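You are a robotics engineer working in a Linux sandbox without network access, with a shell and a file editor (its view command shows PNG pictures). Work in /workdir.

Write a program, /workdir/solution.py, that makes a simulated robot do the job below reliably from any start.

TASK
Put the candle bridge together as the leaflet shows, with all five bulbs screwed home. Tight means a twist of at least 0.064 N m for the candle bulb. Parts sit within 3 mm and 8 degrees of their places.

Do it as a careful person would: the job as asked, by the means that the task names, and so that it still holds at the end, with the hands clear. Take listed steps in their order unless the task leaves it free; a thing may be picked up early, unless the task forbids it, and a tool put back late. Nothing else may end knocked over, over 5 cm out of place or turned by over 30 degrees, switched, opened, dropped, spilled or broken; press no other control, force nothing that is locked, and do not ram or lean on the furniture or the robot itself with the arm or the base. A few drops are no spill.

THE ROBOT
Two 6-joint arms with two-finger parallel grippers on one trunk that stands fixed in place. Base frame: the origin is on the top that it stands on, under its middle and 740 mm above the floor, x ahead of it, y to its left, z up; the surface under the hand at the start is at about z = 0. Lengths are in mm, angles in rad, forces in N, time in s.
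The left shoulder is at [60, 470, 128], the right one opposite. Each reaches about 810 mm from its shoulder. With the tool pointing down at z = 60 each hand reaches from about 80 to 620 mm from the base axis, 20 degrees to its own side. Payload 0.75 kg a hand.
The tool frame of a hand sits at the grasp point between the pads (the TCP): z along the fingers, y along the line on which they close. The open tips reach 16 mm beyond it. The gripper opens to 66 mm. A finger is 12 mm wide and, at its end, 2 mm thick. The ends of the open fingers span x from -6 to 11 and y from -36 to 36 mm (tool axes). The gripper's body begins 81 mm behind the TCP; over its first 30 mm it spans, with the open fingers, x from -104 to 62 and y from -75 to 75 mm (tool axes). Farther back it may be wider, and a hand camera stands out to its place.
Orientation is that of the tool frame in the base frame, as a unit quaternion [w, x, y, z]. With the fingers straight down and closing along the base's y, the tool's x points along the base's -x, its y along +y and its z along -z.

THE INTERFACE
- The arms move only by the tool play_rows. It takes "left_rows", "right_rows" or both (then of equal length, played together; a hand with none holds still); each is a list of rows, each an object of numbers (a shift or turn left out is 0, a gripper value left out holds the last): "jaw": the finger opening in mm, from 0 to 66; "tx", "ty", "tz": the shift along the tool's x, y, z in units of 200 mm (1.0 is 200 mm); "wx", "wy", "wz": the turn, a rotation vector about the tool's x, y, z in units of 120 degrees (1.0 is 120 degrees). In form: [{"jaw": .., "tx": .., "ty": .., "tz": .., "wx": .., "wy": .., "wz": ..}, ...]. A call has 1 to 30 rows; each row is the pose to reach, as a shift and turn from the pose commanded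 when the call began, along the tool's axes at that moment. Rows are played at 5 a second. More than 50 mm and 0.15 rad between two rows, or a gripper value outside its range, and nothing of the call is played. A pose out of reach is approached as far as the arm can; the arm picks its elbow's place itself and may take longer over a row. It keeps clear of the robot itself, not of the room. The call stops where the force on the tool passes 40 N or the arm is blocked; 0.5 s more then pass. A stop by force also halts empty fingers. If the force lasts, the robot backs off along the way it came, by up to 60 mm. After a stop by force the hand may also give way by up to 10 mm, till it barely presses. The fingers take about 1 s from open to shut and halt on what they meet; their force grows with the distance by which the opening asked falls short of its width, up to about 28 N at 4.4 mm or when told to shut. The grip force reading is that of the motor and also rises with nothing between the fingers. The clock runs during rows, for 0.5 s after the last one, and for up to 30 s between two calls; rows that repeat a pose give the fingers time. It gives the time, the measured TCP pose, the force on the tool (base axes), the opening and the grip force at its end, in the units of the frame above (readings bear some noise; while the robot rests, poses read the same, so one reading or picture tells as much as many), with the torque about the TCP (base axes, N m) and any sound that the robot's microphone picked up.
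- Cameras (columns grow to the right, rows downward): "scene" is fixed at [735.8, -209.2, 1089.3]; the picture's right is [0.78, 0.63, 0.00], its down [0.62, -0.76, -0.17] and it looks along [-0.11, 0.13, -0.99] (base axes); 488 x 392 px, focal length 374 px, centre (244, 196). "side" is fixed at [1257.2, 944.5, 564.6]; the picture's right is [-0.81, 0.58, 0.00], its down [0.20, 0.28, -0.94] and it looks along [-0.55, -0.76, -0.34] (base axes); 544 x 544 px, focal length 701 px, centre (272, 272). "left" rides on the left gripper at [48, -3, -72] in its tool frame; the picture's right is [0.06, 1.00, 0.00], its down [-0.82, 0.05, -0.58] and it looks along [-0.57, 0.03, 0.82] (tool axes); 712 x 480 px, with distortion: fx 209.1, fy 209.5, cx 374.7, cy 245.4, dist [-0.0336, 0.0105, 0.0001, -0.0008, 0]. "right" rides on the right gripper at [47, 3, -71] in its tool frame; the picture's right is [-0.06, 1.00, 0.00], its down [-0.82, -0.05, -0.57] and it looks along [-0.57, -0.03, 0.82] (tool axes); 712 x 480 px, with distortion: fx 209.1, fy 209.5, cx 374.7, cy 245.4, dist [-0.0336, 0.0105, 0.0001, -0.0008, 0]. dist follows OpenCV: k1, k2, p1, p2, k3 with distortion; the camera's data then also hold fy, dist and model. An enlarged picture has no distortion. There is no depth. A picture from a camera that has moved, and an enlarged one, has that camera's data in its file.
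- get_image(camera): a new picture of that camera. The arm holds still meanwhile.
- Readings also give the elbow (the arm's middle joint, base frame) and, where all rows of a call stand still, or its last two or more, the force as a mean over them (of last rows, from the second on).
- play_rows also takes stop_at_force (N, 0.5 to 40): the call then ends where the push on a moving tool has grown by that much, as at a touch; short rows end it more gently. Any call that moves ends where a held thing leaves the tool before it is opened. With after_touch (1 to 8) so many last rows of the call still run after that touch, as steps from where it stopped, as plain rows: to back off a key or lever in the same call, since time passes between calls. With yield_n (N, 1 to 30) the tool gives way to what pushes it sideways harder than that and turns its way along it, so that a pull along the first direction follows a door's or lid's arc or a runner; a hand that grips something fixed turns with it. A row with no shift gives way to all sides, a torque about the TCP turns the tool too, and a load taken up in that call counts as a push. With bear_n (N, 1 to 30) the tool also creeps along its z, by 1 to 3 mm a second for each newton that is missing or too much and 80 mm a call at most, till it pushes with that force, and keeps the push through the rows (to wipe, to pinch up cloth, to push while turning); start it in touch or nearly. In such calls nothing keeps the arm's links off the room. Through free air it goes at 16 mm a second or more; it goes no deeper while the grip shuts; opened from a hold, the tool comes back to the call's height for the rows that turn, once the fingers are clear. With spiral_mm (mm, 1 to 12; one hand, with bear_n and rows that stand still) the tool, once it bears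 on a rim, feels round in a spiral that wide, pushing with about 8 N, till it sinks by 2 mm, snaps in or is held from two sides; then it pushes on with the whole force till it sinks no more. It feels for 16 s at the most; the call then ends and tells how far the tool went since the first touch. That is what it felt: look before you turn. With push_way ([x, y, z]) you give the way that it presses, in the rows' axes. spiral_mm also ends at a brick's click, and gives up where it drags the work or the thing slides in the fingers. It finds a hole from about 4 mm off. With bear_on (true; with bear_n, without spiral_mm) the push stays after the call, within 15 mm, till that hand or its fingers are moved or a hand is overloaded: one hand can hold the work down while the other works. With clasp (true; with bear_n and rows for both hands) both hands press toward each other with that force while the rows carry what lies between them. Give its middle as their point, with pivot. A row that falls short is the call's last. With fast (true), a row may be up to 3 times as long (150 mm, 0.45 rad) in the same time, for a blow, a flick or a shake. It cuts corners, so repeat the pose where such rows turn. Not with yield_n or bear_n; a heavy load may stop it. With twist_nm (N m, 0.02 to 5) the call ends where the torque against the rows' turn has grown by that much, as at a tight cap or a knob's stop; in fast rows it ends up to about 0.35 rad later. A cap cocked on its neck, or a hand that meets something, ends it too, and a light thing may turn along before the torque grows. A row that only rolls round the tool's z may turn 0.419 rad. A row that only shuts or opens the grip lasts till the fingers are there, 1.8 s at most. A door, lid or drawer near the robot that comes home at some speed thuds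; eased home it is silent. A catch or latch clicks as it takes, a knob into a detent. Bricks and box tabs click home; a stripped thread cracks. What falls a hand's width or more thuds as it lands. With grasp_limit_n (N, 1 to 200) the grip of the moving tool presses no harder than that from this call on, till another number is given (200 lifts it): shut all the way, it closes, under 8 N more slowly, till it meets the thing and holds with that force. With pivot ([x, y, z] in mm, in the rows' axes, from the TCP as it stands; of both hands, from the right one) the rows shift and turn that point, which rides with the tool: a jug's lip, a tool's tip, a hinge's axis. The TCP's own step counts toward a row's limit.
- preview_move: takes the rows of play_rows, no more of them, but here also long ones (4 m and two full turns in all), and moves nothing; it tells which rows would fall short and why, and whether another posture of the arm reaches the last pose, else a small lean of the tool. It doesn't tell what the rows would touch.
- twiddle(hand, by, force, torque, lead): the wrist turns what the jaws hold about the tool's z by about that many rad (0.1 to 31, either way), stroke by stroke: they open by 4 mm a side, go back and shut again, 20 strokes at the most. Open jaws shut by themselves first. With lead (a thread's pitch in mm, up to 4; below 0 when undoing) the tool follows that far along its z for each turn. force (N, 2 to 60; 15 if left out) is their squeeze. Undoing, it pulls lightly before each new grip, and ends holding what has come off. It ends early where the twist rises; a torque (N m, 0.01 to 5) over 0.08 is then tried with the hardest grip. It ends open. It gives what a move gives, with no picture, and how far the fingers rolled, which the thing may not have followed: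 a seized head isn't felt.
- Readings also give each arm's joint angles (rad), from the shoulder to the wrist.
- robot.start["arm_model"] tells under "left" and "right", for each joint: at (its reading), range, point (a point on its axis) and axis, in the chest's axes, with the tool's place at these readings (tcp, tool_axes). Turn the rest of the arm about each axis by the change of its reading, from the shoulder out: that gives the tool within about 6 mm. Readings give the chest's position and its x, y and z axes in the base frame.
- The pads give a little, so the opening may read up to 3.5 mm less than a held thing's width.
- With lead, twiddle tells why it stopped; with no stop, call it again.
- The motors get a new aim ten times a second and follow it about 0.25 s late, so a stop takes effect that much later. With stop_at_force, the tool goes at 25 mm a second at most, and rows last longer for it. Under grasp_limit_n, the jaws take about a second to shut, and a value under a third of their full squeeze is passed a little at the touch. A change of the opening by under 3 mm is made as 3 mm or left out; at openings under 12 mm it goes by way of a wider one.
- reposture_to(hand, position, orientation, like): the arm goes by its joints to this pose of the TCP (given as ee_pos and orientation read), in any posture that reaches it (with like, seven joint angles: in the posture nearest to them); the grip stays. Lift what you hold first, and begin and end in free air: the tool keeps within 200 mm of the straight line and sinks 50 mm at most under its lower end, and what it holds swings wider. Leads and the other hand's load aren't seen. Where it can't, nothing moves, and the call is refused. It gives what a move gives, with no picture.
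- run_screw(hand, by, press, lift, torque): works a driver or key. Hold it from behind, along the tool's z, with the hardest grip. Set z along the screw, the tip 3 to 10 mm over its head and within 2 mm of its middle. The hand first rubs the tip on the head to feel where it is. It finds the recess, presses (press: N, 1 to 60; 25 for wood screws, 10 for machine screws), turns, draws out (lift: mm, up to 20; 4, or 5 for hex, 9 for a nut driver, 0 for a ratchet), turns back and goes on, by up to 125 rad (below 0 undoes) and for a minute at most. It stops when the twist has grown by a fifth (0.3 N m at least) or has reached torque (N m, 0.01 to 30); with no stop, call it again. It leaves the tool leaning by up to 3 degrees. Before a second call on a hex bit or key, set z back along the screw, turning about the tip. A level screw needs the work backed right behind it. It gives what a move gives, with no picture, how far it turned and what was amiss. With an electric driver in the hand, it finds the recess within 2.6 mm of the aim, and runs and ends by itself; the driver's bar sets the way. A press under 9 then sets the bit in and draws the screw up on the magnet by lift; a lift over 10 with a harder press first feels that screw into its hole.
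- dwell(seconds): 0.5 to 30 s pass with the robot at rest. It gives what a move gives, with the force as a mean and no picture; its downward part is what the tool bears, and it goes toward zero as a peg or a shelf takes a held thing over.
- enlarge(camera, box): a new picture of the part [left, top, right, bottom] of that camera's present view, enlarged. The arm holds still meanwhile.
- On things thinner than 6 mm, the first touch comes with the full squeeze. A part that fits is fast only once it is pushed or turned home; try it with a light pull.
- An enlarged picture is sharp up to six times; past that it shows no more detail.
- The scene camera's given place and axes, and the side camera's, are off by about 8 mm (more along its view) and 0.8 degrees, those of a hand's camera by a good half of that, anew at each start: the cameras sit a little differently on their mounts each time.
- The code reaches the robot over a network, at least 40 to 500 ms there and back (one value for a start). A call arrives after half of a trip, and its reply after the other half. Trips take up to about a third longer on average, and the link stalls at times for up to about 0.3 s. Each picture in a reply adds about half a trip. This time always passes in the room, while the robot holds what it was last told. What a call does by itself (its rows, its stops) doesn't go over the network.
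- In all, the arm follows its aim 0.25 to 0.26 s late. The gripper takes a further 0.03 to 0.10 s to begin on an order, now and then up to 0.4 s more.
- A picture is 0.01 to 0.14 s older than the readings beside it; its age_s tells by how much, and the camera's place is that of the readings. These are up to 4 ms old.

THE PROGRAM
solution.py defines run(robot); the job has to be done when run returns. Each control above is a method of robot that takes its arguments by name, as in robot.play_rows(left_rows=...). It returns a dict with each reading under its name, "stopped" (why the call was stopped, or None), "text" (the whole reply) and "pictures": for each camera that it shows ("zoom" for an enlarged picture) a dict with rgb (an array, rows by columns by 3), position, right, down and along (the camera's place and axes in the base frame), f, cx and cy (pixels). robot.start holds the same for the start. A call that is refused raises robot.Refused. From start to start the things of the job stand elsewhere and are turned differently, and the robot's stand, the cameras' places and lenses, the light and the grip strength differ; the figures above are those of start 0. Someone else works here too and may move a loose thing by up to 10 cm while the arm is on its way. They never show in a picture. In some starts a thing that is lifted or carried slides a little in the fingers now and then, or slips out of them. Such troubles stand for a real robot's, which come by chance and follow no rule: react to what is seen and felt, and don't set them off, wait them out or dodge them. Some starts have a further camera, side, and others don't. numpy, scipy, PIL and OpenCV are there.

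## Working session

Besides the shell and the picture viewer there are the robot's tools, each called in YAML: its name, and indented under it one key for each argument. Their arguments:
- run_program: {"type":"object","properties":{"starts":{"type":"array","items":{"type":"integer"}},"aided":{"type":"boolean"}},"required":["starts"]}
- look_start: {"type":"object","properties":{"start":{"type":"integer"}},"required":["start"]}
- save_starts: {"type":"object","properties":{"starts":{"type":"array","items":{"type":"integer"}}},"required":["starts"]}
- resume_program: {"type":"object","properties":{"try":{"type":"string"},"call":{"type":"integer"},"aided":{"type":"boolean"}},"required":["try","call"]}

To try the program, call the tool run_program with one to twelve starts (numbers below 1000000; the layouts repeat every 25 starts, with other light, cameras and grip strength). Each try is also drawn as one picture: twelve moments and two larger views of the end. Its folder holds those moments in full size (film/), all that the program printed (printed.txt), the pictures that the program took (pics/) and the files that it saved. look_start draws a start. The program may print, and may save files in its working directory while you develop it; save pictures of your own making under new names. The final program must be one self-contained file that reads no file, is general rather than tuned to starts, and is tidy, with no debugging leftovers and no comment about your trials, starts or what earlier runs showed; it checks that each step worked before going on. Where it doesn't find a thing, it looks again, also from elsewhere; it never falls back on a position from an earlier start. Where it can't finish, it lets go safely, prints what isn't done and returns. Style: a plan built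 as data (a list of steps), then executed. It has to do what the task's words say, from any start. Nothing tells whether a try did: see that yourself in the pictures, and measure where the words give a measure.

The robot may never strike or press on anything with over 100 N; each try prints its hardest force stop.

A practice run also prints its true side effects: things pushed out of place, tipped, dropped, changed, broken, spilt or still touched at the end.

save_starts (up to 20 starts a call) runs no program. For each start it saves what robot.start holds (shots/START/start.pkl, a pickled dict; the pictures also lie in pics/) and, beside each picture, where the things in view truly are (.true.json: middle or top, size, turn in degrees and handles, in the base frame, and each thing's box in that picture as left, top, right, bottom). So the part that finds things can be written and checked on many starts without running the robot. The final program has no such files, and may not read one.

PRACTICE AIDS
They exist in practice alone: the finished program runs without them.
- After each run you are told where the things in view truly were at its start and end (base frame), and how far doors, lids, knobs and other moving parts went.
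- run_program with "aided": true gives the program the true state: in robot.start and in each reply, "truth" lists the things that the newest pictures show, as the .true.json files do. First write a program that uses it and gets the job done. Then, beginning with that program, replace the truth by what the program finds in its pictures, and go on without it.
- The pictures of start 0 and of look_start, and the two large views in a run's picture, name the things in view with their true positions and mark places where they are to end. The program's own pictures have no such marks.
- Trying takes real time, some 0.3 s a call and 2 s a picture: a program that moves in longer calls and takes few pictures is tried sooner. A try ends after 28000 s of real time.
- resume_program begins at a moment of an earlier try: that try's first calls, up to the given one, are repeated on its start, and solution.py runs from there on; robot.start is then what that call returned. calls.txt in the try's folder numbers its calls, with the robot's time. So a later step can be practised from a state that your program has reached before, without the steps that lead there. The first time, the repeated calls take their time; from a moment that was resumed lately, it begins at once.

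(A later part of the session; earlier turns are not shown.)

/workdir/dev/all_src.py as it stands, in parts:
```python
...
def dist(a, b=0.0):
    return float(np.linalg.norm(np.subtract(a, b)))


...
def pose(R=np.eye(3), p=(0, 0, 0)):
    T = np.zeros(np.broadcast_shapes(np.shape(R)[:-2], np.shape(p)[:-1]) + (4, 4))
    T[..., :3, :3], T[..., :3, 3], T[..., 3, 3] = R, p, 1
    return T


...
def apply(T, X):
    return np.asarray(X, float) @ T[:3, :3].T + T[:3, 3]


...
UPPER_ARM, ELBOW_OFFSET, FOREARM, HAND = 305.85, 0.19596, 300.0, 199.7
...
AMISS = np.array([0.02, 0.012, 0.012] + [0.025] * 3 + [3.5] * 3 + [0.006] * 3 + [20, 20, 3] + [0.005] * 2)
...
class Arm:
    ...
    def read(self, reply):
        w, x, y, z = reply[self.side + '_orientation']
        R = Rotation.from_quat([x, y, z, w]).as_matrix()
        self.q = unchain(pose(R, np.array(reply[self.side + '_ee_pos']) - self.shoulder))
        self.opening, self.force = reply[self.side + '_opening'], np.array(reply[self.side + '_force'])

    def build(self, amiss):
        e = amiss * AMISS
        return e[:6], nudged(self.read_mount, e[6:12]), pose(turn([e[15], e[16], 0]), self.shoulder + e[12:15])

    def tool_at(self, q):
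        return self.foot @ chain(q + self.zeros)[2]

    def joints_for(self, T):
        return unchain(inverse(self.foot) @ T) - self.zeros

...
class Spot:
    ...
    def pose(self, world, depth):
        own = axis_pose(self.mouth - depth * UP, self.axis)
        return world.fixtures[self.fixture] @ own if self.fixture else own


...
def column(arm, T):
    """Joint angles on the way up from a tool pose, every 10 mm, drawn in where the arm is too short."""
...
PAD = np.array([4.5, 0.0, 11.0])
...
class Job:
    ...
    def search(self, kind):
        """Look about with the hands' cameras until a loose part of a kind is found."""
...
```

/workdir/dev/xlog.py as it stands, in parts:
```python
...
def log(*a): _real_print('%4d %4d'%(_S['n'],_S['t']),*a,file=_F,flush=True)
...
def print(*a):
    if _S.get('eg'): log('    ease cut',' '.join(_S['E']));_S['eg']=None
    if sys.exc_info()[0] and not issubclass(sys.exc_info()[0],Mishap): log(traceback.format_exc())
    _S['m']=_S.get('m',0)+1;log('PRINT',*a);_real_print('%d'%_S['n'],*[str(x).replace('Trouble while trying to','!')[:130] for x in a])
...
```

View /workdir/m.png

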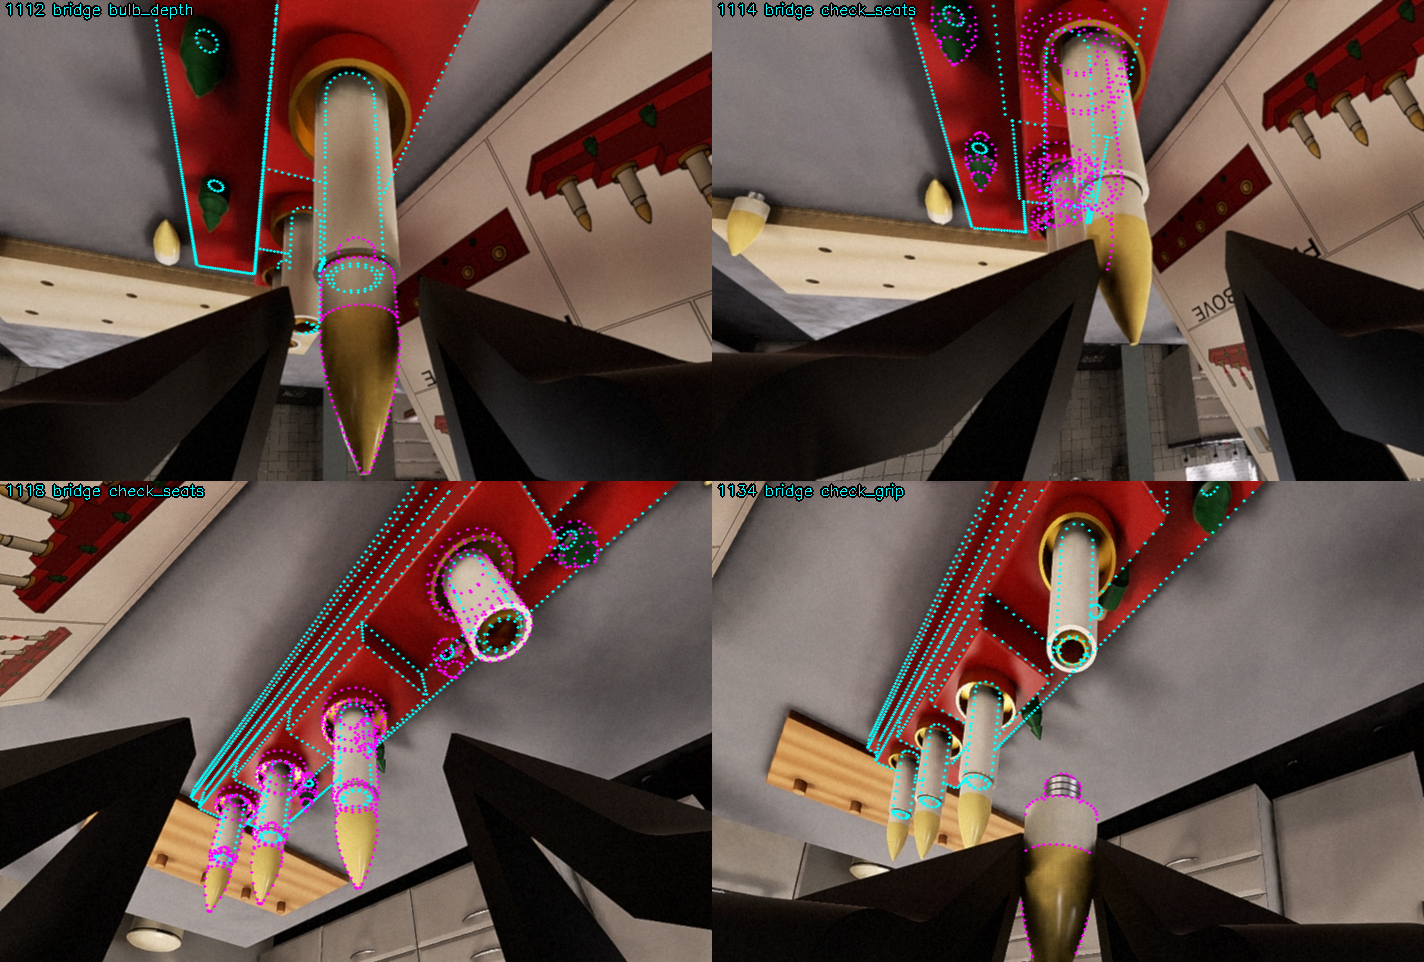

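```bash
cd /workdir/dev; cat xlog.py | head -150; cat lib.py
```

```text
import pickle, time, traceback, sys, types
np.set_printoptions(precision=1,suppress=True,linewidth=200)
_F=open('log.txt','w');_S=dict(n=0,t=0,pic=None,last=None);_V=[];_real_print=print
def log(*a): _real_print('%4d %4d'%(_S['n'],_S['t']),*a,file=_F,flush=True)
class Abort(BaseException): pass
MAXT,MAXM=3800,22
def print(*a):
    if _S.get('eg'): log('    ease cut',' '.join(_S['E']));_S['eg']=None
    if sys.exc_info()[0] and not issubclass(sys.exc_info()[0],Mishap): log(traceback.format_exc())
    _S['m']=_S.get('m',0)+1;log('PRINT',*a);_real_print('%d'%_S['n'],*[str(x).replace('Trouble while trying to','!')[:130] for x in a])
class Spy:
    def __init__(s,r): s.r=r;s.start=r.start;s.Refused=r.Refused
    def __getattr__(s,name):
        def f(**k):
            if _S['t']>MAXT or _S.get('m',0)>MAXM: raise Abort()
            out=getattr(s.r,name)(**k);_S['n']+=1;_S['t']=out.get('t',_S['t']);_S['last']=out;name=='play_rows' and _S.update(rep=out)
            if out.get('pictures'): _S['pic']=_S['n']
            x=[l for l in out['text'].split('\n') if any(w in l.lower() for w in('sound','hear','short'))] if name=='play_rows' else 0
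            if x or out.get('stopped'): log('REPLY',str(out.get('stopped'))[:110],x)
            return out
        return f
def wrap(cls,name,after=None,before=None):
    old=getattr(cls,name)
    def f(*a,**k):
        if before: before(*a,**k)
        out=old(*a,**k)
        if after: after(out,*a,**k)
        return out
    setattr(cls,name,f)
def keepv(tag,view,**k): _V.append(dict(tag=tag,n=_S['pic'],f=view.f,middle=view.middle,T=view.T.copy(),balance=view.balance,**k))
def tw(A,B,p=(0,0,0)): return np.r_[apply(B,p)-apply(A,p)],round(angle_between(A[:3,2],B[:3,2])/DEG,1)
def gname(G,tool):
    if abs(G[1,2])>.7: return 'ends'
    return 'h%d/%d%s'%(apply(inverse(G),PAD)[2]+.5,round(np.degrees(np.arctan2(-G[0,2],-G[2,2]))),'r%d'%np.degrees(np.arcsin(tool[2,1])) if abs(tool[2,1])>.05 else '')
def sname(s): return '%s%s'%(s.fixture or 'table',np.int_(s.mouth[:2]))
def _fb(out,job,arm,view,about,spread):
    T,f=out;W=job.world.fixtures['bridge'];l=apply(inverse(W),about);log('    bridge n%d f%.2f l%.2f'%(f.count,f.found,f.least),apply(T,l)-about,twist_between(W,T)[3:]/DEG);keepv('bridge',view,pose=T,tool=arm.tool,opening=arm.opening)
wrap(Job,'fit_bridge',_fb)
_fp0=Job.fit_part
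def _fp(view,shape,T,spread,screens,search=True):
    out=_fp0(view,shape,T,spread,screens,search);kind=[k for k in SHAPES if SHAPES[k] is shape][0];T2,f=out;who=sys._getframe(1).f_code.co_name
    if who=='check_grip': _S.setdefault('cg',[]).append('n%d/%.2f'%(f.count,f.found));_S['cgv']=view;return out
    log('    %s %s n%d f%.2f l%.2f'%(who,kind,f.count,f.found,f.least),*tw(T,T2,shape.centre),*((apply(T2,shape.centre),'tilt%d'%(angle_between(T2[:3,2],UP)/DEG)) if who=='pinpoint' else ()));keepv(who,view,kind=kind,pose=T2,prior=T)
    return out
Job.fit_part=staticmethod(_fp)
def _cg(out,job,arm,view,screens=()):
    c=arm.held;T,T2=arm.tool@_S['g0'],arm.tool@c.grip
    log('    check_grip',c.part.kind,out,' '.join(_S['cg']),*tw(T,T2,c.part.shape.centre));keepv('check_grip',view,kind=c.part.kind,pose=T2,prior=T,tool=arm.tool,opening=arm.opening)
wrap(Job,'check_grip',_cg,lambda job,arm,*a:_S.update(cg=[],g0=arm.held.grip))
wrap(World,'find_aboard',lambda out,w,view:log('  aboard',len(w.aboard())))
wrap(Job,'take',before=lambda job,c:log('TAKE',c.arm.side,c.part.kind,c.part.centre,'tilt%d'%(angle_between(c.part.axis,UP)/DEG),gname(c.grip,c.tool),'jaw%d'%c.jaw,'>',sname(c.spot),'%.1f'%c.cost,'cpu%d'%time.process_time()))
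wrap(Job,'insert',before=lambda job,arm,spot,tool,jaw,room:log('INSERT',spot.kind,sname(spot),gname(arm.held.grip,tool),'jaw%d'%jaw,'q',arm.joints_for(tool)))
wrap(Job,'set_down',before=lambda job,arm,spot,tool,jaw:log('SETDOWN',spot.kind,sname(spot),gname(arm.held.grip,tool)))
wrap(Job,'let_go',before=lambda job,arm,jaw,T:log('  let go, foot off rest',(arm.tool@arm.held.grip)[:3,3]-T[:3,3],'F',_S['rep'][arm.side+'_force']))
wrap(Job,'shove',before=lambda job,part,arm,tool,shift:print('SHOVE',part.kind,part.centre,part.axis,arm.side,shift))
wrap(Job,'screw',before=lambda job,seat:log('SCREW',sname(seat)))
wrap(Job,'inspect',before=lambda job,k:log('INSPECT',k))
wrap(Job,'search',before=lambda job,k:print('SEARCH',k))
wrap(Job,'bulb_depth',lambda out,job,arm,b:log('  depth %.2f'%out[1],out[0]))
wrap(Job,'follow_part',lambda out,*a:out or log('  follow_part failed'))
wrap(Job,'calibrate',lambda out,job,a:log('CAL',a.side,a.amiss*AMISS*([1000]*6+[1]*3+[1000]*3+[1]*3+[1000]*2),a.balance*100))
def _sv(out,job):
    log('SURVEY',{k:(T[:2,3].round().tolist(),round(float(np.degrees(np.arctan2(T[1,0],T[0,0]))),1)) for k,T in job.world.fixtures.items()},[len(job.world.loose(k)) for k in COUNTS])
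    for p in job.world.loose(): log('    ',p.kind,p.centre.round(),'tilt%d'%(angle_between(p.axis,UP)/DEG),'%.2f'%p.share)
wrap(Job,'survey',_sv)
wrap(World,'update',lambda out,w,view,around,radius,*a,**k:radius>160 or (log('    update',[(p.kind,np.int_(p.centre).tolist(),int(angle_between(p.axis,UP)/DEG),round(float(p.share),2)) for p in out]),keepv('update',view,parts=[(p.kind,p.T) for p in w.parts])))
wrap(Arm,'settle',lambda out,arm,T,tol=0,*a:log('    settle',out,'calls',_S['n']-_S['n0']),lambda *a:_S.update(n0=_S['n']))
wrap(Arm,'grip',lambda out,arm,jaw,*a:log('  grip',round(float(jaw)),out,'Tq',_S['rep'][arm.side+'_torque'],'F',_S['rep'][arm.side+'_force']),lambda arm,jaw,*a:jaw and arm.jaw==0 and not arm.held and log('  before opening Tq',_S['rep'][arm.side+'_torque'],'F',_S['rep'][arm.side+'_force']))
def _e0(arm,point,goal,way,step,gate,*a): _S.update(E=[],eg=(point,goal,way))
def _e1(arm,by):
    if 'eg' in _S and _S['eg']:
        point,goal,way=_S['eg'];d=goal-apply(arm.tool,point);_S['E'].append('%.1f/%.1f/%d/%d'%(d@way,dist(d-way*(d@way)),-arm.force@way,dist(arm.force-way*(arm.force@way))))
def _e2(out,arm,point,goal,way,*a):
    log('    ease',' '.join(_S['E']),'miss',apply(arm.tool,point)-goal,'F',_S['rep'][arm.side+'_force']);_S['eg']=None
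wrap(Arm,'ease',_e2,_e0);wrap(Arm,'send',lambda out,arm,by,**k:_e1(arm,by))
wrap(Job,'check_seats',lambda out,job,arm,part:log('  seats',part.checked,[(p.kind,int(p.spot.mouth[1]),p.doubts) for p in job.world.aboard() if p.doubts]))
wrap(Job,'depth_in',lambda out,*a:log('  depth_in %.1f'%out))
_st=Job.stroke
def _stroke(arm,path):
    k,stalled=_st(arm,path);T=arm.tool_at(path);tot=sum(dist(x[3:]) for x in twist_between(T[:-1],T[1:]))
    log('  turned %.2f of %.2f'%(tot*k/(len(path)-1),tot),stalled,'off',apply(arm.tool,PAD)-apply(T[k],PAD));return k,stalled
Job.stroke=staticmethod(_stroke)
_ls=longest_stroke
def longest_stroke(*a):
    o=_ls(*a);o and log('  stroke',o[0].side,gname(o[1],np.eye(4)),'from %d arc %d'%(o[2]/DEG,o[3]/DEG));return o
wrap(Job,'__init__',lambda out,job,robot:_S.update(job=job))
_run=run
def run(robot):
    try: _run(Spy(robot))
    except BaseException: print(traceback.format_exc().split('\n')[-2]);log(traceback.format_exc())
    finally:
        pickle.dump(_V,open('views.pkl','wb'));w=_S['job'].world
        if w: print('END cpu%d'%time.process_time(),'seated',[sum(p.kind==k for p in w.seated()) for k in COUNTS],'checked',sum(p.checked for p in w.seated()),'tight',sum(p.tight for p in w.seated()))
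import glob,os,pickle,json,sys,time
os.environ['OPENBLAS_NUM_THREADS']='1'
exec(compile(''.join(open(f).read() for f in sorted(glob.glob('/workdir/src/*.py'))),'/workdir/dev/all_src.py','exec'))
open('/workdir/dev/all_src.py','w').write(''.join(open(f).read() for f in sorted(glob.glob('/workdir/src/*.py'))))
np.set_printoptions(precision=2,suppress=True,linewidth=170)
from PIL import Image
def loadpic(f):
    j=json.load(open(f[:-4]+'.json'));j['rgb']=np.array(Image.open(f).convert('RGB'));return j
def draw(view,groups,scale=1,screens=(),text='',spacing=5):
    im=cv2.resize(np.clip(view.rgb,0,255).astype(np.uint8),None,fx=scale,fy=scale,interpolation=cv2.INTER_CUBIC if scale>=1 else cv2.INTER_AREA)
    for solids,col in groups:
        o=Outline(view,solids,screens,spacing/scale)
        for u in o.uv: cv2.circle(im,tuple(np.round(((u+.5)*scale-.5)*16).astype(int)),14,col,-1,cv2.LINE_AA,4)
    cv2.putText(im,text,(4,14),0,.5,(0,0,0),3);cv2.putText(im,text,(4,14),0,.5,(0,255,255),1)
    return im
def sheet(ims,cols,out='/workdir/m.png'):
    H=max(i.shape[0] for i in ims);W=max(i.shape[1] for i in ims);m=np.zeros((H*((len(ims)+cols-1)//cols),W*cols,3),np.uint8)
    for k,i in enumerate(ims): m[k//cols*H:k//cols*H+i.shape[0],k%cols*W:k%cols*W+i.shape[1]]=i
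    Image.fromarray(m).save(out)
def readpose(r,h):
    q=r[h+'_orientation'];return pose(Rotation.from_quat([q[1],q[2],q[3],q[0]]).as_matrix(),r[h+'_ee_pos'])

def picmap(run):
    calls=[int(l.split()[0]) for l in open('/workdir/runs/%s/calls.txt'%run) if l.strip() and l.split()[-1] in('enlarge','get_image')]
    files=sorted((f for f in glob.glob('/workdir/runs/%s/pics/*.png'%run) if not os.path.basename(f).startswith('000_')),key=lambda f:int(os.path.basename(f).split('_')[0]))
    return dict(zip(calls[-len(files):] if len(calls)>len(files) else calls,files))
```

```bash
cd /workdir/dev; cat > lift1.py <<'E'
from lib import *
import re
class FakeArm(Arm):
    def __init__(s,side,amiss):
        s.side=side;s.outward=1 if side=='left' else -1;s.shoulder=np.array([60.,470*s.outward,128]);s.read_mount=pose();s.held=None
        s.amiss=amiss;s.zeros,s.mount,s.foot=s.build(amiss)
for run in sorted(glob.glob('/workdir/runs/04[67]_*')):
    V=pickle.load(open(run+'/views.pkl','rb'));L=open(run+'/log.txt').read().split('\n')
    arms={}
    for l in L:
        m=re.search(r'CAL (\w+) \[(.*?)\]',l)
        if m: arms[m[1]]=FakeArm(m[1],np.array(m[2].split(),float)/([1000]*6+[1]*3+[1000]*3+[1]*3+[1000]*2)/AMISS)
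    B={v['n']:v for v in V if v['tag']=='bridge'}
    side=None;last=None
    for l in L:
        w=l.split()
        if len(w)<3: continue
        if w[2]=='stroke': side=w[3];g=w[4]
        if w[2]=='SCREW': seat=' '.join(w[3:]);last=None
        if w[2]=='depth': last=int(w[0])
        if w[2]=='bridge' and last and int(w[0])==last+2 and side:
            n=int(w[0]);a=arms[side];T0,T1=B[last]['tool'],B[n]['tool']
            if T1[2,3]-T0[2,3]<25: continue
            col=a.tool_at(column(a,T0)[:6]);y=T0[:3,1]
            q=a.joints_for(T0)
            length=dist(T0[:3,3]-T0[:3,2]*HAND-a.foot[:3,3])
            d=apply(T1,PAD)-apply(T0,PAD);pl=apply(col[5],PAD)-apply(T0,PAD)
            print(run[-3:],n,seat,side,g,'len%d'%length,'q',q.round(1),'y: plan %.1f got %.1f'%(pl@y,d@y),'up %.0f'%d[2],w[3:6], '<<<' if abs(d@y)>5 else '')
            last=None
E
python3 lift1.py | cut -c1-190
```

```text
403 790 bridge[ -20 -165] right h18/0 len519 q [ 0.7  0.4  1.3 -0.1  1.4 -2.9] y: plan -0.0 got -0.1 up 49 ['n309', 'f0.70', 'l0.59'] 
403 887 bridge[-20 -82] right h18/0 len574 q [ 0.9  0.7  0.8 -0.1  1.7 -2.9] y: plan -0.0 got 1.0 up 50 ['n507', 'f0.74', 'l0.43'] 
403 1022 bridge[-20 0] left h19/35 len590 q [-1.1  0.8  0.6  0.6  1.6 -1.4] y: plan 13.5 got 13.2 up 50 ['n298', 'f0.80', 'l0.54'] <<<
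403 1111 bridge[-20 82] left h18/0 len555 q [-0.9  0.5  1.   0.   1.6 -2.9] y: plan -0.0 got 0.4 up 48 ['n229', 'f0.84', 'l0.68'] 
403 1198 bridge[-20 165] left h18/0 len486 q [-0.8  0.3  1.5  0.   1.4 -2.9] y: plan 0.0 got 0.8 up 50 ['n213', 'f0.84', 'l0.55'] 
412 956 bridge[ -20 -165] right h18/0 len525 q [ 0.7  0.5  1.2 -0.   1.4 -2.9] y: plan 0.2 got 0.7 up 49 ['n387', 'f0.80', 'l0.55'] 
412 1080 bridge[-20 -82] right h18/0 len586 q [ 0.8  0.7  0.7 -0.   1.7 -2.9] y: plan 3.2 got 3.2 up 52 ['n559', 'f0.82', 'l0.63'] 
412 1249 bridge[-20 0] right h19/45 len589 q [ 0.7  0.8  0.7  0.8  1.5 -1.4] y: plan 10.4 got 9.8 up 49 ['n373', 'f0.81', 'l0.47'] <<<
412 1379 bridge[-20 82] left h18/0 len587 q [-0.8  0.7  0.7 -0.   1.7 -2.9] y: plan 2.7 got 3.2 up 48 ['n234', 'f0.85', 'l0.77'] 
412 1501 bridge[-20 165] left h18/0 len528 q [-0.7  0.5  1.2 -0.   1.4 -2.9] y: plan 0.0 got 0.2 up 50 ['n269', 'f0.83', 'l0.43'] 
413 1024 bridge[ -20 -165] right h18/0 len528 q [ 0.7  0.5  1.2 -0.   1.5 -2.9] y: plan -0.1 got -0.4 up 46 ['n355', 'f0.81', 'l0.65'] 
413 1127 bridge[-20 -82] right h18/0 len588 q [ 0.8  0.7  0.7 -0.   1.7 -2.9] y: plan 2.9 got 1.6 up 47 ['n531', 'f0.81', 'l0.62'] 
413 1274 bridge[-20 0] right h19/45 len591 q [ 0.7  0.8  0.6  0.7  1.5 -1.3] y: plan 12.3 got 11.1 up 52 ['n362', 'f0.79', 'l0.56'] <<<
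413 1369 bridge[-20 82] left h18/0 len589 q [-0.8  0.8  0.7 -0.   1.7 -2.9] y: plan 3.5 got 2.3 up 53 ['n241', 'f0.85', 'l0.78'] 
413 1564 bridge[-20 165] left h18/0 len531 q [-0.7  0.5  1.2 -0.   1.5 -2.9] y: plan 0.0 got -0.4 up 48 ['n271', 'f0.77', 'l0.56'] 
414 940 bridge[ -20 -165] right h18/0 len525 q [ 0.7  0.5  1.2 -0.1  1.4 -2.9] y: plan -0.1 got -0.2 up 49 ['n353', 'f0.80', 'l0.63'] 
414 1039 bridge[-20 -82] right h18/0 len587 q [ 0.8  0.7  0.7 -0.1  1.7 -2.8] y: plan 2.6 got 3.6 up 50 ['n544', 'f0.80', 'l0.60'] 
414 1185 bridge[-20 0] left h19/45 len590 q [-1.1  0.8  0.6  0.8  1.5 -1.3] y: plan 11.1 got 10.0 up 52 ['n162', 'f0.76', 'l0.37'] <<<
414 1276 bridge[-20 82] left h18/0 len589 q [-0.8  0.7  0.7  0.   1.7 -2.9] y: plan 3.3 got 2.2 up 52 ['n253', 'f0.85', 'l0.79'] 
414 1363 bridge[-20 165] left h18/0 len527 q [-0.7  0.5  1.2  0.   1.5 -2.9] y: plan 0.1 got -1.0 up 46 ['n263', 'f0.82', 'l0.61'] 
415 970 bridge[ -20 -165] right h18/0 len505 q [ 0.7  0.4  1.4  0.1  1.4 -2.9] y: plan -0.0 got -0.4 up 49 ['n367', 'f0.80', 'l0.61'] 
415 1070 bridge[-20 -82] right h18/0 len569 q [ 0.8  0.6  0.9  0.1  1.6 -2.9] y: plan 0.1 got -1.1 up 48 ['n513', 'f0.81', 'l0.65'] 
415 1224 bridge[-20 0] right h19/45 len589 q [ 0.6  0.8  0.7  0.9  1.5 -1.5] y: plan 10.6 got 9.6 up 52 ['n352', 'f0.82', 'l0.59'] <<<
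415 1337 bridge[-20 82] left h19/35 len518 q [-1.1  0.5  1.3  0.7  1.2 -1.4] y: plan 0.1 got 0.0 up 49 ['n279', 'f0.80', 'l0.51'] 
415 1426 bridge[-20 165] left h18/0 len509 q [-0.7  0.4  1.3  0.1  1.4 -2.9] y: plan -0.1 got 0.3 up 48 ['n270', 'f0.84', 'l0.50'] 
416 911 bridge[ -20 -165] right h18/0 len549 q [ 0.6  0.6  1.1 -0.   1.5 -2.9] y: plan -0.1 got 0.6 up 51 ['n400', 'f0.79', 'l0.67'] 
416 1030 bridge[-20 -82] right h19/15 len598 q [ 0.7  0.8  0.5  0.2  1.8 -1.5] y: plan 22.6 got 23.2 up 45 ['n186', 'f0.84', 'l0.71'] <<<
416 1176 bridge[-20 0] right h19/45 len597 q [ 0.6  0.9  0.5  0.7  1.5 -1.3] y: plan 18.4 got 19.1 up 54 ['n184', 'f0.82', 'l0.61'] <<<
416 1308 bridge[-20 82] left h19/15 len598 q [-0.9  0.8  0.5  0.2  1.8 -1.5] y: plan 22.6 got 22.2 up 45 ['n535', 'f0.83', 'l0.54'] <<<
416 1476 bridge[-20 165] left h18/0 len531 q [-0.7  0.5  1.2 -0.1  1.4 -2.9] y: plan 0.0 got 0.1 up 50 ['n269', 'f0.82', 'l0.60'] 
417 890 bridge[ -20 -165] right h18/0 len541 q [ 0.7  0.5  1.1 -0.   1.5 -2.8] y: plan 0.0 got -0.1 up 49 ['n407', 'f0.79', 'l0.66'] 
417 1027 bridge[-20 -82] right h19/15 len598 q [ 0.7  0.8  0.5  0.3  1.8 -1.5] y: plan 22.5 got 22.8 up 37 ['n429', 'f0.84', 'l0.68'] <<<
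417 1172 bridge[-20 0] left h19/45 len564 q [-1.1  0.7  0.9  0.7  1.4 -1.4] y: plan 0.0 got -0.3 up 50 ['n154', 'f0.79', 'l0.35'] 
417 1271 bridge[-20 82] left h18/0 len566 q [-0.8  0.6  0.9 -0.1  1.6 -2.9] y: plan -0.0 got 0.5 up 49 ['n227', 'f0.83', 'l0.59'] 
417 1377 bridge[-20 165] left h18/0 len503 q [-0.6  0.4  1.4 -0.1  1.4 -2.9] y: plan 0.0 got 1.0 up 51 ['n260', 'f0.82', 'l0.70'] 
418 874 bridge[ -20 -165] right h18/0 len530 q [ 0.7  0.5  1.2 -0.   1.5 -2.9] y: plan 0.1 got -2.1 up 50 ['n386', 'f0.77', 'l0.58'] 
418 967 bridge[-20 -82] right h18/0 len583 q [ 0.8  0.7  0.7 -0.   1.7 -2.9] y: plan 2.2 got 1.7 up 49 ['n595', 'f0.79', 'l0.60'] 
418 1211 bridge[-20 82] left h18/0 len582 q [-0.8  0.7  0.8 -0.   1.7 -2.9] y: plan 2.0 got -2.4 up 50 ['n248', 'f0.82', 'l0.63'] 
418 1299 bridge[-20 165] left h18/0 len513 q [-0.7  0.4  1.3 -0.   1.4 -2.9] y: plan 0.0 got -1.0 up 49 ['n217', 'f0.82', 'l0.77'] 
419 863 bridge[ -20 -165] right h18/0 len507 q [ 0.7  0.4  1.3  0.   1.4 -2.9] y: plan -0.0 got 2.1 up 50 ['n349', 'f0.80', 'l0.62'] 
419 967 bridge[-20 -82] right h18/0 len568 q [ 0.8  0.6  0.9  0.   1.6 -2.9] y: plan 0.0 got 1.8 up 51 ['n508', 'f0.83', 'l0.69'] 
419 1116 bridge[-20 0] left h19/45 len590 q [-1.1  0.8  0.6  0.7  1.5 -1.4] y: plan 11.0 got 12.2 up 52 ['n168', 'f0.75', 'l0.54'] <<<
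419 1211 bridge[-20 82] left h18/0 len582 q [-0.8  0.7  0.7 -0.1  1.7 -2.9] y: plan 1.9 got 2.1 up 53 ['n238', 'f0.86', 'l0.75'] 
419 1297 bridge[-20 165] left h18/0 len519 q [-0.7  0.4  1.3 -0.1  1.4 -2.9] y: plan 0.1 got 1.2 up 53 ['n272', 'f0.82', 'l0.44'] 
421 859 bridge[ -20 -165] right h18/0 len526 q [ 0.7  0.5  1.2 -0.   1.5 -2.9] y: plan 0.0 got 0.8 up 48 ['n354', 'f0.78', 'l0.59'] 
421 987 bridge[-20 -82] right h18/0 len582 q [ 0.8  0.7  0.8 -0.   1.7 -2.8] y: plan 1.7 got 1.4 up 47 ['n546', 'f0.80', 'l0.61'] 
421 1119 bridge[-20 0] right h19/45 len589 q [ 0.7  0.8  0.7  0.7  1.6 -1.4] y: plan 10.8 got 11.1 up 53 ['n359', 'f0.84', 'l0.51'] <<<
421 1236 bridge[-20 82] left h19/35 len516 q [-1.   0.5  1.3  0.6  1.2 -1.3] y: plan 0.0 got 1.1 up 49 ['n246', 'f0.80', 'l0.65'] 
421 1327 bridge[-20 165] left h18/0 len520 q [-0.7  0.5  1.3 -0.   1.5 -2.9] y: plan 0.0 got 0.0 up 52 ['n264', 'f0.83', 'l0.57'] 
423 897 bridge[ -20 -165] right h18/0 len469 q [ 0.5  0.3  1.6 -0.   1.3 -2.9] y: plan -0.1 got 0.1 up 50 ['n383', 'f0.80', 'l0.58'] 
423 1027 bridge[-20 -82] right h18/0 len517 q [ 0.7  0.4  1.3 -0.   1.4 -2.9] y: plan -0.1 got 2.0 up 50 ['n610', 'f0.81', 'l0.62'] 
423 1127 bridge[-20 0] right h18/0 len575 q [ 0.8  0.6  0.8 -0.   1.7 -2.9] y: plan 0.1 got 1.0 up 50 ['n640', 'f0.75', 'l0.62'] 
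423 1274 bridge[-20 82] left h19/45 len556 q [-1.1  0.7  1.   0.7  1.2 -1.2] y: plan 0.2 got 0.9 up 50 ['n171', 'f0.78', 'l0.38'] 
423 1433 bridge[-20 165] left h18/0 len582 q [-0.8  0.7  0.8 -0.   1.7 -2.9] y: plan 0.6 got 1.5 up 56 ['n210', 'f0.84', 'l0.76'] 
435 808 bridge[ -20 -165] right h18/0 len463 q [ 0.7  0.2  1.6 -0.   1.3 -2.9] y: plan -0.0 got -0.4 up 48 ['n390', 'f0.80', 'l0.59'] 
435 898 bridge[-20 -82] right h18/0 len522 q [ 0.8  0.4  1.3 -0.   1.5 -2.9] y: plan -0.1 got -0.4 up 49 ['n544', 'f0.80', 'l0.63'] 
435 993 bridge[-20 0] right h18/0 len587 q [ 0.9  0.7  0.7 -0.   1.8 -2.9] y: plan 3.7 got 3.3 up 48 ['n621', 'f0.79', 'l0.52'] 
435 1105 bridge[-20 82] left h19/15 len586 q [-1.   0.7  0.7  0.2  1.7 -1.4] y: plan 9.4 got 9.7 up 47 ['n578', 'f0.81', 'l0.53'] <<<
435 1200 bridge[-20 165] left h18/0 len524 q [-0.8  0.5  1.3 -0.   1.5 -2.9] y: plan -0.1 got 1.0 up 49 ['n261', 'f0.82', 'l0.70'] 
```

```bash
cd /workdir/dev; for r in 418 419; do echo == $r; awk '$1>950' ../runs/047_start$r/log.txt | grep -E "check_seats tree n[1-9]|SCREW|INSERT|TAKE|stroke|SURVEY|PRINT|REPLY.*(sound|hear|thud)" | cut -c1-120 | head -70; done
```

```text
== 418
 967 1548     check_seats tree n40 f0.56 l0.43 [-0.3  0.5  0.2] 2.3
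 967 1548     check_seats tree n40 f0.58 l0.48 [-0.5  0.   0.2] 1.0
 967 1548 TAKE left bulb [471.6 375.8  37.7] tilt0 h23/35 jaw32 > bridge[-20   0] 2.7 cpu111
 983 1578 INSERT bulb bridge[-20   0] h25/36 jaw32 q [-0.9  0.5  1.2 -0.   0.9 -0. ]
 999 1599     check_seats tree n21 f0.70 l0.56 [ 0.4  0.6 -0.4] 1.2
 999 1599     check_seats tree n21 f0.73 l0.63 [ 0.1  0.2 -0.3] 0.4
 999 1599 SCREW bridge[-20   0]
 999 1599   stroke right h19/35 from -248 arc 128
1114 1821     check_seats tree n40 f0.71 l0.62 [-1.4 -0.8 -0.3] 4.6
1114 1821     check_seats tree n41 f0.76 l0.70 [-1.6  0.2  0.2] 3.3
1118 1836     check_seats tree n34 f0.24 l0.24 [-0.8  0.3 -1.4] 0.9
1118 1836     check_seats tree n35 f0.68 l0.64 [-0.1 -0.2  0.2] 0.3
1118 1836     check_seats tree n41 f0.76 l0.72 [ 0.  -0.2  0.2] 0.6
1118 1836 TAKE left bulb [660.8 259.   28. ] tilt0 h23/45 jaw32 > bridge[-20  82] 3.4 cpu122
1132 1855 INSERT bulb bridge[-20  82] h21/41 jaw32 q [-0.8  0.2  1.7 -0.1  0.5  0. ]
1152 1880     check_seats tree n17 f0.48 l0.45 [ 1.2  2.  -2.5] 1.2
1152 1880     check_seats tree n19 f0.19 l0.16 [-0.7 -0.8  0. ] 0.1
1152 1880 SCREW bridge[-20  82]
1152 1880   stroke left h18/0 from -248 arc 328
1211 2023     check_seats tree n41 f0.16 l0.11 [ 0.7 -0.1  0.3] 0.3
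1211 2023     check_seats tree n40 f0.69 l0.55 [ 0.1 -0.2  0. ] 0.3
1211 2023 TAKE left bulb [531.7 223.9   9.2] tilt90 h17/-78r4 jaw25 > bridge[-20 165] 4.1 cpu128
1225 2043 INSERT bulb bridge[-20 165] h15/-79 jaw32 q [-0.3  0.8  1.2 -1.2  1.9 -1. ]
1243 2066     check_seats tree n11 f0.77 l0.73 [ 0.3  0.2 -0.2] 0.4
1245 2071     check_seats tree n33 f0.26 l0.23 [ 0.1 -0.7  1.6] 0.5
1245 2071 SCREW bridge[-20 165]
1245 2071   stroke left h18/0 from -239 arc 328
1299 2203     check_seats tree n45 f0.64 l0.47 [0.  0.2 0.8] 1.8
1315 2209 SURVEY {'bridge': ([472.0, 8.0], 4.2), 'rack': ([531.0, -320.0], -0.5), 'stand': ([535.0, 341.0], -0.3), 'leaf
1317 2223     check_seats tree n37 f0.14 l0.12 [0.7 0.2 0.6] 0.1
1317 2223     check_seats tree n20 f0.28 l0.26 [-0.1  0.6  1.1] 0.5
1317 2223     check_seats tree n13 f0.66 l0.59 [0.2 0.2 0. ] 0.9
1317 2223     check_seats tree n23 f0.47 l0.27 [-0.3  0.  -0.1] 0.5
1320 2237     check_seats tree n41 f0.25 l0.22 [ 0.5 -0.3  1.4] 0.2
1320 2237     check_seats tree n40 f0.24 l0.20 [-0.2  0.5 -1.4] 1.7
1320 2237     check_seats tree n14 f0.42 l0.38 [-0.1 -0.   0. ] 0.3
1320 2237     check_seats tree n21 f0.69 l0.54 [-0.1  0.2  0. ] 0.4
1323 2250     check_seats tree n44 f0.15 l0.14 [ 0.6  0.1 -0. ] 0.8
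1323 2250     check_seats tree n35 f0.32 l0.27 [ 1.9 -0.1 -1.9] 1.4
1323 2250     check_seats tree n45 f0.62 l0.33 [0.1 0.  0.8] 0.9
1323 2250     check_seats tree n19 f0.76 l0.70 [-0.2  0.4  1.4] 0.1
1327 2265     check_seats tree n40 f0.14 l0.13 [-0.4  0.6 -0.9] 0.6
1327 2265     check_seats tree n46 f0.17 l0.16 [ 0.4 -0.1  0.1] 0.3
1327 2265     check_seats tree n44 f0.75 l0.65 [ 0.  -0.2 -0. ] 0.4
1332 2282     check_seats tree n44 f0.14 l0.10 [1.  0.6 0.5] 1.2
1332 2282     check_seats tree n40 f0.22 l0.16 [-2.2 -0.1 -1.9] 1.5
1332 2282     check_seats tree n42 f0.74 l0.63 [ 0.1  0.  -0.1] 0.4
1336 2296     check_seats tree n44 f0.14 l0.10 [ 0.7 -0.1 -0.1] 0.5
1336 2296     check_seats tree n40 f0.12 l0.10 [-0.1  1.  -1. ] 0.2
1336 2296     check_seats tree n50 f0.76 l0.68 [-0.1  0.3  1.1] 0.6
1340 2312     check_seats tree n43 f0.12 l0.12 [0.5 0.5 0.2] 0.2
1340 2312     check_seats tree n46 f0.31 l0.27 [-0.3  0.1  0.4] 2.0
1340 2312     check_seats tree n42 f0.75 l0.72 [-0.3  0.1  0.3] 0.5
1344 2328     check_seats tree n47 f0.19 l0.17 [1.9 0.1 0. ] 0.7
1344 2328     check_seats tree n46 f0.20 l0.17 [-0.6 -0.8  0.5] 2.1
1344 2328     check_seats tree n13 f0.74 l0.65 [ 0.1  0.3 -0.7] 0.4
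1344 2328     check_seats tree n29 f0.65 l0.46 [0.1 0.9 0.1] 1.6
1360 2334 SURVEY {'bridge': ([472.0, 8.0], 4.2), 'rack': ([531.0, -320.0], -0.5), 'stand': ([535.0, 341.0], -0.3), 'leaf
1360 2334 TAKE right tree [551.6 -37.7   8.9] tilt90 h28/100r15 jaw31 > table[ 436 -490] 12.0 cpu149
1386 2385 TAKE right tree [ 460.  -490.     8.9] tilt90 h20/45 jaw31 > bridge[ 31 -42] 4.6 cpu151
1400 2403 INSERT tree bridge[ 31 -42] h19/44 jaw24 q [ 0.5  1.   0.8  0.8  1.4 -1.7]
1465 2482     check_seats tree n92 f0.74 l0.57 [0.3 0.5 1.6] 0.9
1465 2482 TAKE left tree [489.8  77.2  30.2] tilt97 h13/-70r-31 jaw24 > table[476 506] 8.9 cpu160
1471 2508 PRINT SHOVE tree [489.   77.2  30.5] [-0.4  0.9  0. ] left [-2.6 24.9  0. ]
1493 2551 TAKE left tree [481.9 105.6  30. ] tilt91 h12/-90r-27 jaw24 > table[436 490] 13.9 cpu171
1497 2567 PRINT Trouble while trying to put a tree in place 3: no tree can be taken
1499 2582 PRINT Trouble while trying to put a tree in place 3: no tree can be taken
1501 2594 PRINT Trouble while trying to put a tree in place 3: no tree can be taken
1504 2612 PRINT Trouble while trying to put a tree in place 3: no tree can be taken
1506 2624 PRINT Trouble while trying to put a tree in place 3: no tree can be taken
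== 419
 967 1762     check_seats tree n41 f0.68 l0.50 [-0.1 -0.3  0.2] 1.8
 967 1762     check_seats tree n38 f0.67 l0.57 [-0.4 -0.3  0.3] 0.6
 967 1762 TAKE left bulb [597.2 363.4  37.7] tilt0 h23/35 jaw32 > bridge[-20   0] 2.6 cpu92
 983 1797 INSERT bulb bridge[-20   0] h24/34 jaw32 q [-0.9  0.5  1.2 -0.   0.9 -0. ]
 998 1821     check_seats tree n12 f0.74 l0.65 [ 0.  -0.5  0.1] 1.0
 998 1821     check_seats tree n39 f0.73 l0.67 [-0.5 -0.2 -0.2] 0.3
1002 1836     check_seats tree n34 f0.64 l0.58 [-0.1 -0.2 -0.1] 0.4
1002 1836     check_seats tree n42 f0.72 l0.59 [-0.2 -0.4  0.3] 0.2
1002 1836     check_seats tree n31 f0.65 l0.66 [-0.1 -0.1 -0.3] 0.3
1002 1836 SCREW bridge[-20   0]
1002 1836   stroke left h19/45 from -348 arc 132
1116 2094     check_seats tree n13 f0.83 l0.78 [-0.2 -0.2 -0.2] 0.3
1116 2094 TAKE left bulb [533.5 368.   37.7] tilt0 h23/12 jaw32 > bridge[-20  82] 2.4 cpu103
1130 2118 INSERT bulb bridge[-20  82] h22/12 jaw32 q [-0.8  0.5  1.1 -0.   1.4  0. ]
1150 2147     check_seats tree n37 f0.67 l0.59 [-0.5 -0.8 -0.1] 0.4
1152 2151     check_seats tree n13 f0.73 l0.76 [-0.3 -0.  -0.5] 0.2
1152 2151     check_seats tree n35 f0.68 l0.60 [-0.1 -0.  -0.2] 0.4
1152 2151 SCREW bridge[-20  82]
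1152 2151   stroke left h18/0 from -243 arc 328
1211 2296     check_seats tree n41 f0.58 l0.50 [ 0.3 -0.7  0.6] 0.6
1211 2296     check_seats tree n35 f0.66 l0.46 [-0.2 -0.8 -0.5] 0.6
1211 2296 TAKE left bulb [463.4 238.9   9.2] tilt90 h17/-78 jaw32 > bridge[-20 165] 3.0 cpu110
1225 2318 INSERT bulb bridge[-20 165] h18/-78 jaw32 q [-0.3  0.8  1.2 -1.2  1.9 -1. ]
1243 2348     check_seats tree n37 f0.67 l0.66 [ 0.3 -0.1 -0. ] 0.2
1245 2354     check_seats tree n32 f0.53 l0.47 [-0.8 -0.9  0.8] 1.4
1245 2354 SCREW bridge[-20 165]
1245 2354   stroke left h18/0 from -236 arc 328
1297 2500     check_seats tree n40 f0.66 l0.54 [-0.1 -0.4  0.5] 2.0
1311 2507 SURVEY {'bridge': ([460.0, -25.0], 0.8), 'rack': ([524.0, -353.0], -0.3), 'stand': ([529.0, 333.0], -5.6), 'le
1313 2523     check_seats tree n20 f0.39 l0.32 [2.6 0.7 0.1] 1.4
1313 2523     check_seats tree n39 f0.29 l0.22 [1.8 0.7 1. ] 1.1
1313 2523     check_seats tree n40 f0.76 l0.74 [ 0.3  0.  -0. ] 0.1
1313 2523     check_seats tree n37 f0.66 l0.45 [-0.  -0.5  0.4] 0.5
1316 2532     check_seats tree n41 f0.46 l0.37 [ 1.5  2.6 -1.2] 1.0
1316 2532     check_seats tree n41 f0.15 l0.14 [ 0.1  0.1 -0.1] 0.4
1316 2532     check_seats tree n38 f0.74 l0.64 [ 0.2 -0.6 -0.4] 0.4
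1321 2550     check_seats tree n46 f0.40 l0.28 [1.  1.2 0.8] 2.5
1321 2550     check_seats tree n40 f0.28 l0.24 [-1.  -0.1 -1. ] 1.0
1321 2550     check_seats tree n42 f0.74 l0.65 [ 0.2 -0.   0.7] 0.3
1325 2566     check_seats tree n38 f0.54 l0.35 [ 2.5 -0.1 -1.6] 4.1
1325 2566     check_seats tree n44 f0.28 l0.25 [ 0.7 -1.3  0.6] 0.3
1325 2566     check_seats tree n47 f0.72 l0.55 [ 0.  -0.6  0.9] 0.7
1328 2579     check_seats tree n34 f0.49 l0.43 [ 2.9  0.8 -1.5] 1.3
1328 2579     check_seats tree n38 f0.24 l0.20 [ 0.3 -0.3 -0.6] 1.2
1328 2579     check_seats tree n39 f0.69 l0.52 [0.4 0.5 0. ] 0.4
1331 2592     check_seats tree n38 f0.35 l0.25 [ 3.1  1.1 -0.9] 2.0
1331 2592     check_seats tree n42 f0.20 l0.19 [ 0.6  0.7 -0.6] 0.3
1331 2592     check_seats tree n21 f0.70 l0.65 [ 0.1 -0.   0. ] 0.6
1331 2592     check_seats tree n43 f0.61 l0.42 [ 0.3 -0.2  0.3] 1.4
1345 2600 SURVEY {'bridge': ([460.0, -25.0], 0.8), 'rack': ([524.0, -353.0], -0.3), 'stand': ([529.0, 333.0], -5.6), 'le
1348 2620 PRINT SHOVE tree [491.2  -5.5  29.9] [ 0. -1. -0.] left [ 16.7 -18.6   0. ]
1371 2680 TAKE left tree [497.4 -17.9  30.4] tilt90 h14/-110r-19 jaw24 > table[436 490] 13.0 cpu138
1398 2738 TAKE left tree [460.  490.    8.9] tilt90 h20/45 jaw31 > bridge[31 42] 4.1 cpu140
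1412 2762 INSERT tree bridge[31 42] h19/45 jaw31 q [-0.5  0.9  0.9 -0.9  1.3  1.6]
1489 2867     check_seats tree n36 f0.74 l0.69 [ 0.3 -0.2  0.9] 0.7
1489 2867     check_seats tree n94 f0.77 l0.59 [0.  1.  1.8] 0.1
1491 2873     check_seats tree n40 f0.68 l0.58 [ 0.1 -0.5  0.1] 0.5
1491 2873     check_seats tree n13 f0.73 l0.75 [ 0.   0.1 -0.2] 0.1
1505 2880 SURVEY {'bridge': ([460.0, -25.0], 0.8), 'rack': ([524.0, -353.0], -0.3), 'stand': ([529.0, 333.0], -5.6), 'le
1505 2880 PRINT END cpu147 seated [4, 5, 5, 5] checked 19 tight 5
```

```bash
cd /workdir/dev; W=170 ./L 047_start423 1325 1362 | grep -v "check_seats" | head -60
```

```text
1325 2010 grip 0 17.0 Tq [0.08, 0.04, -0.03] F [2.9, -1.5, 2.1]
1326 2010 check_grip bulb True n74/0.78 n74/0.78 [-0.1 -0.3 -0.1] 0.5
1326 2010 bridge n560 f0.79 l0.51 [-1.4 -0.1 -0.4] [-0. -0.4 0. ]
1336 2020 ease 10.3/1.6/2/0 7.7/0.4/2/0 5.4/0.7/1/1 4.9/0.8/2/1 4.8/1.3/4/2 4.7/1.4/4/2 4.6/0.9/4/0 4.6/0.9/7/2 4.7/0.3/0/7 miss [-0.2 -0.3 4.7] F [-6.0, 4.0, -0.1]
1337 2020 check_grip bulb True n76/0.78 n77/0.78 [-0.2 -0.2 0. ] 0.4
1340 2024 check_grip bulb True n76/0.80 n77/0.80 [ 0.1 0.2 -0. ] 0.5
1340 2024 bridge n559 f0.79 l0.52 [-1.2 0.2 -0.1] [-0.1 -0.4 0. ]
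1349 2033 REPLY stopped in row 1 (left hand): the force on the tool passed its limit at 40 N (the readings are from after the []
1349 2033 ease cut 11.2/0.7/2/1 7.4/0.8/1/3 5.7/0.5/1/0 4.0/1.0/3/0 3.2/0.8/3/1 3.1/1.0/4/2 2.0/1.1/5/3
1349 2033 PRINT Trouble while trying to put a bulb in place 5: the left arm was stopped: stopped in row 1 (left hand): the force on the tool passed its limit at 40 N (the
1350 2034 grip 0 16.7 Tq [-0.14, 0.01, -0.06] F [2.6, -1.8, -1.5]
1353 2038 check_grip bulb True n66/0.75 n66/0.74 [0.4 2.3 0. ] 1.7
1353 2038 bridge n211 f0.73 l0.54 [-4.1 0.2 -0. ] [-0.2 -0.2 0.5]
1353 2038 depth_in -26.0
1353 2038 INSERT bulb bridge[-20 165] h16/54 jaw32 q [-0.6 0.4 1.7 -1.2 0.7 1.7]
1355 2040 check_grip bulb True n49/0.75 n48/0.75 [-0.1 0.1 0.1] 0.3
1355 2040 bridge n267 f0.76 l0.65 [-4.1 2.4 1.2] [0. 0. 0.5]
1357 2044 grip 0 17.0 Tq [-0.07, 0.03, -0.07] F [0.8, -0.4, 2.4]
1358 2044 check_grip bulb True n81/0.72 n81/0.71 [ 0. -0.5 -0.2] 0.7
1358 2044 bridge n228 f0.70 l0.60 [ 0. -0.3 1. ] [-0. -0. -0.]
```

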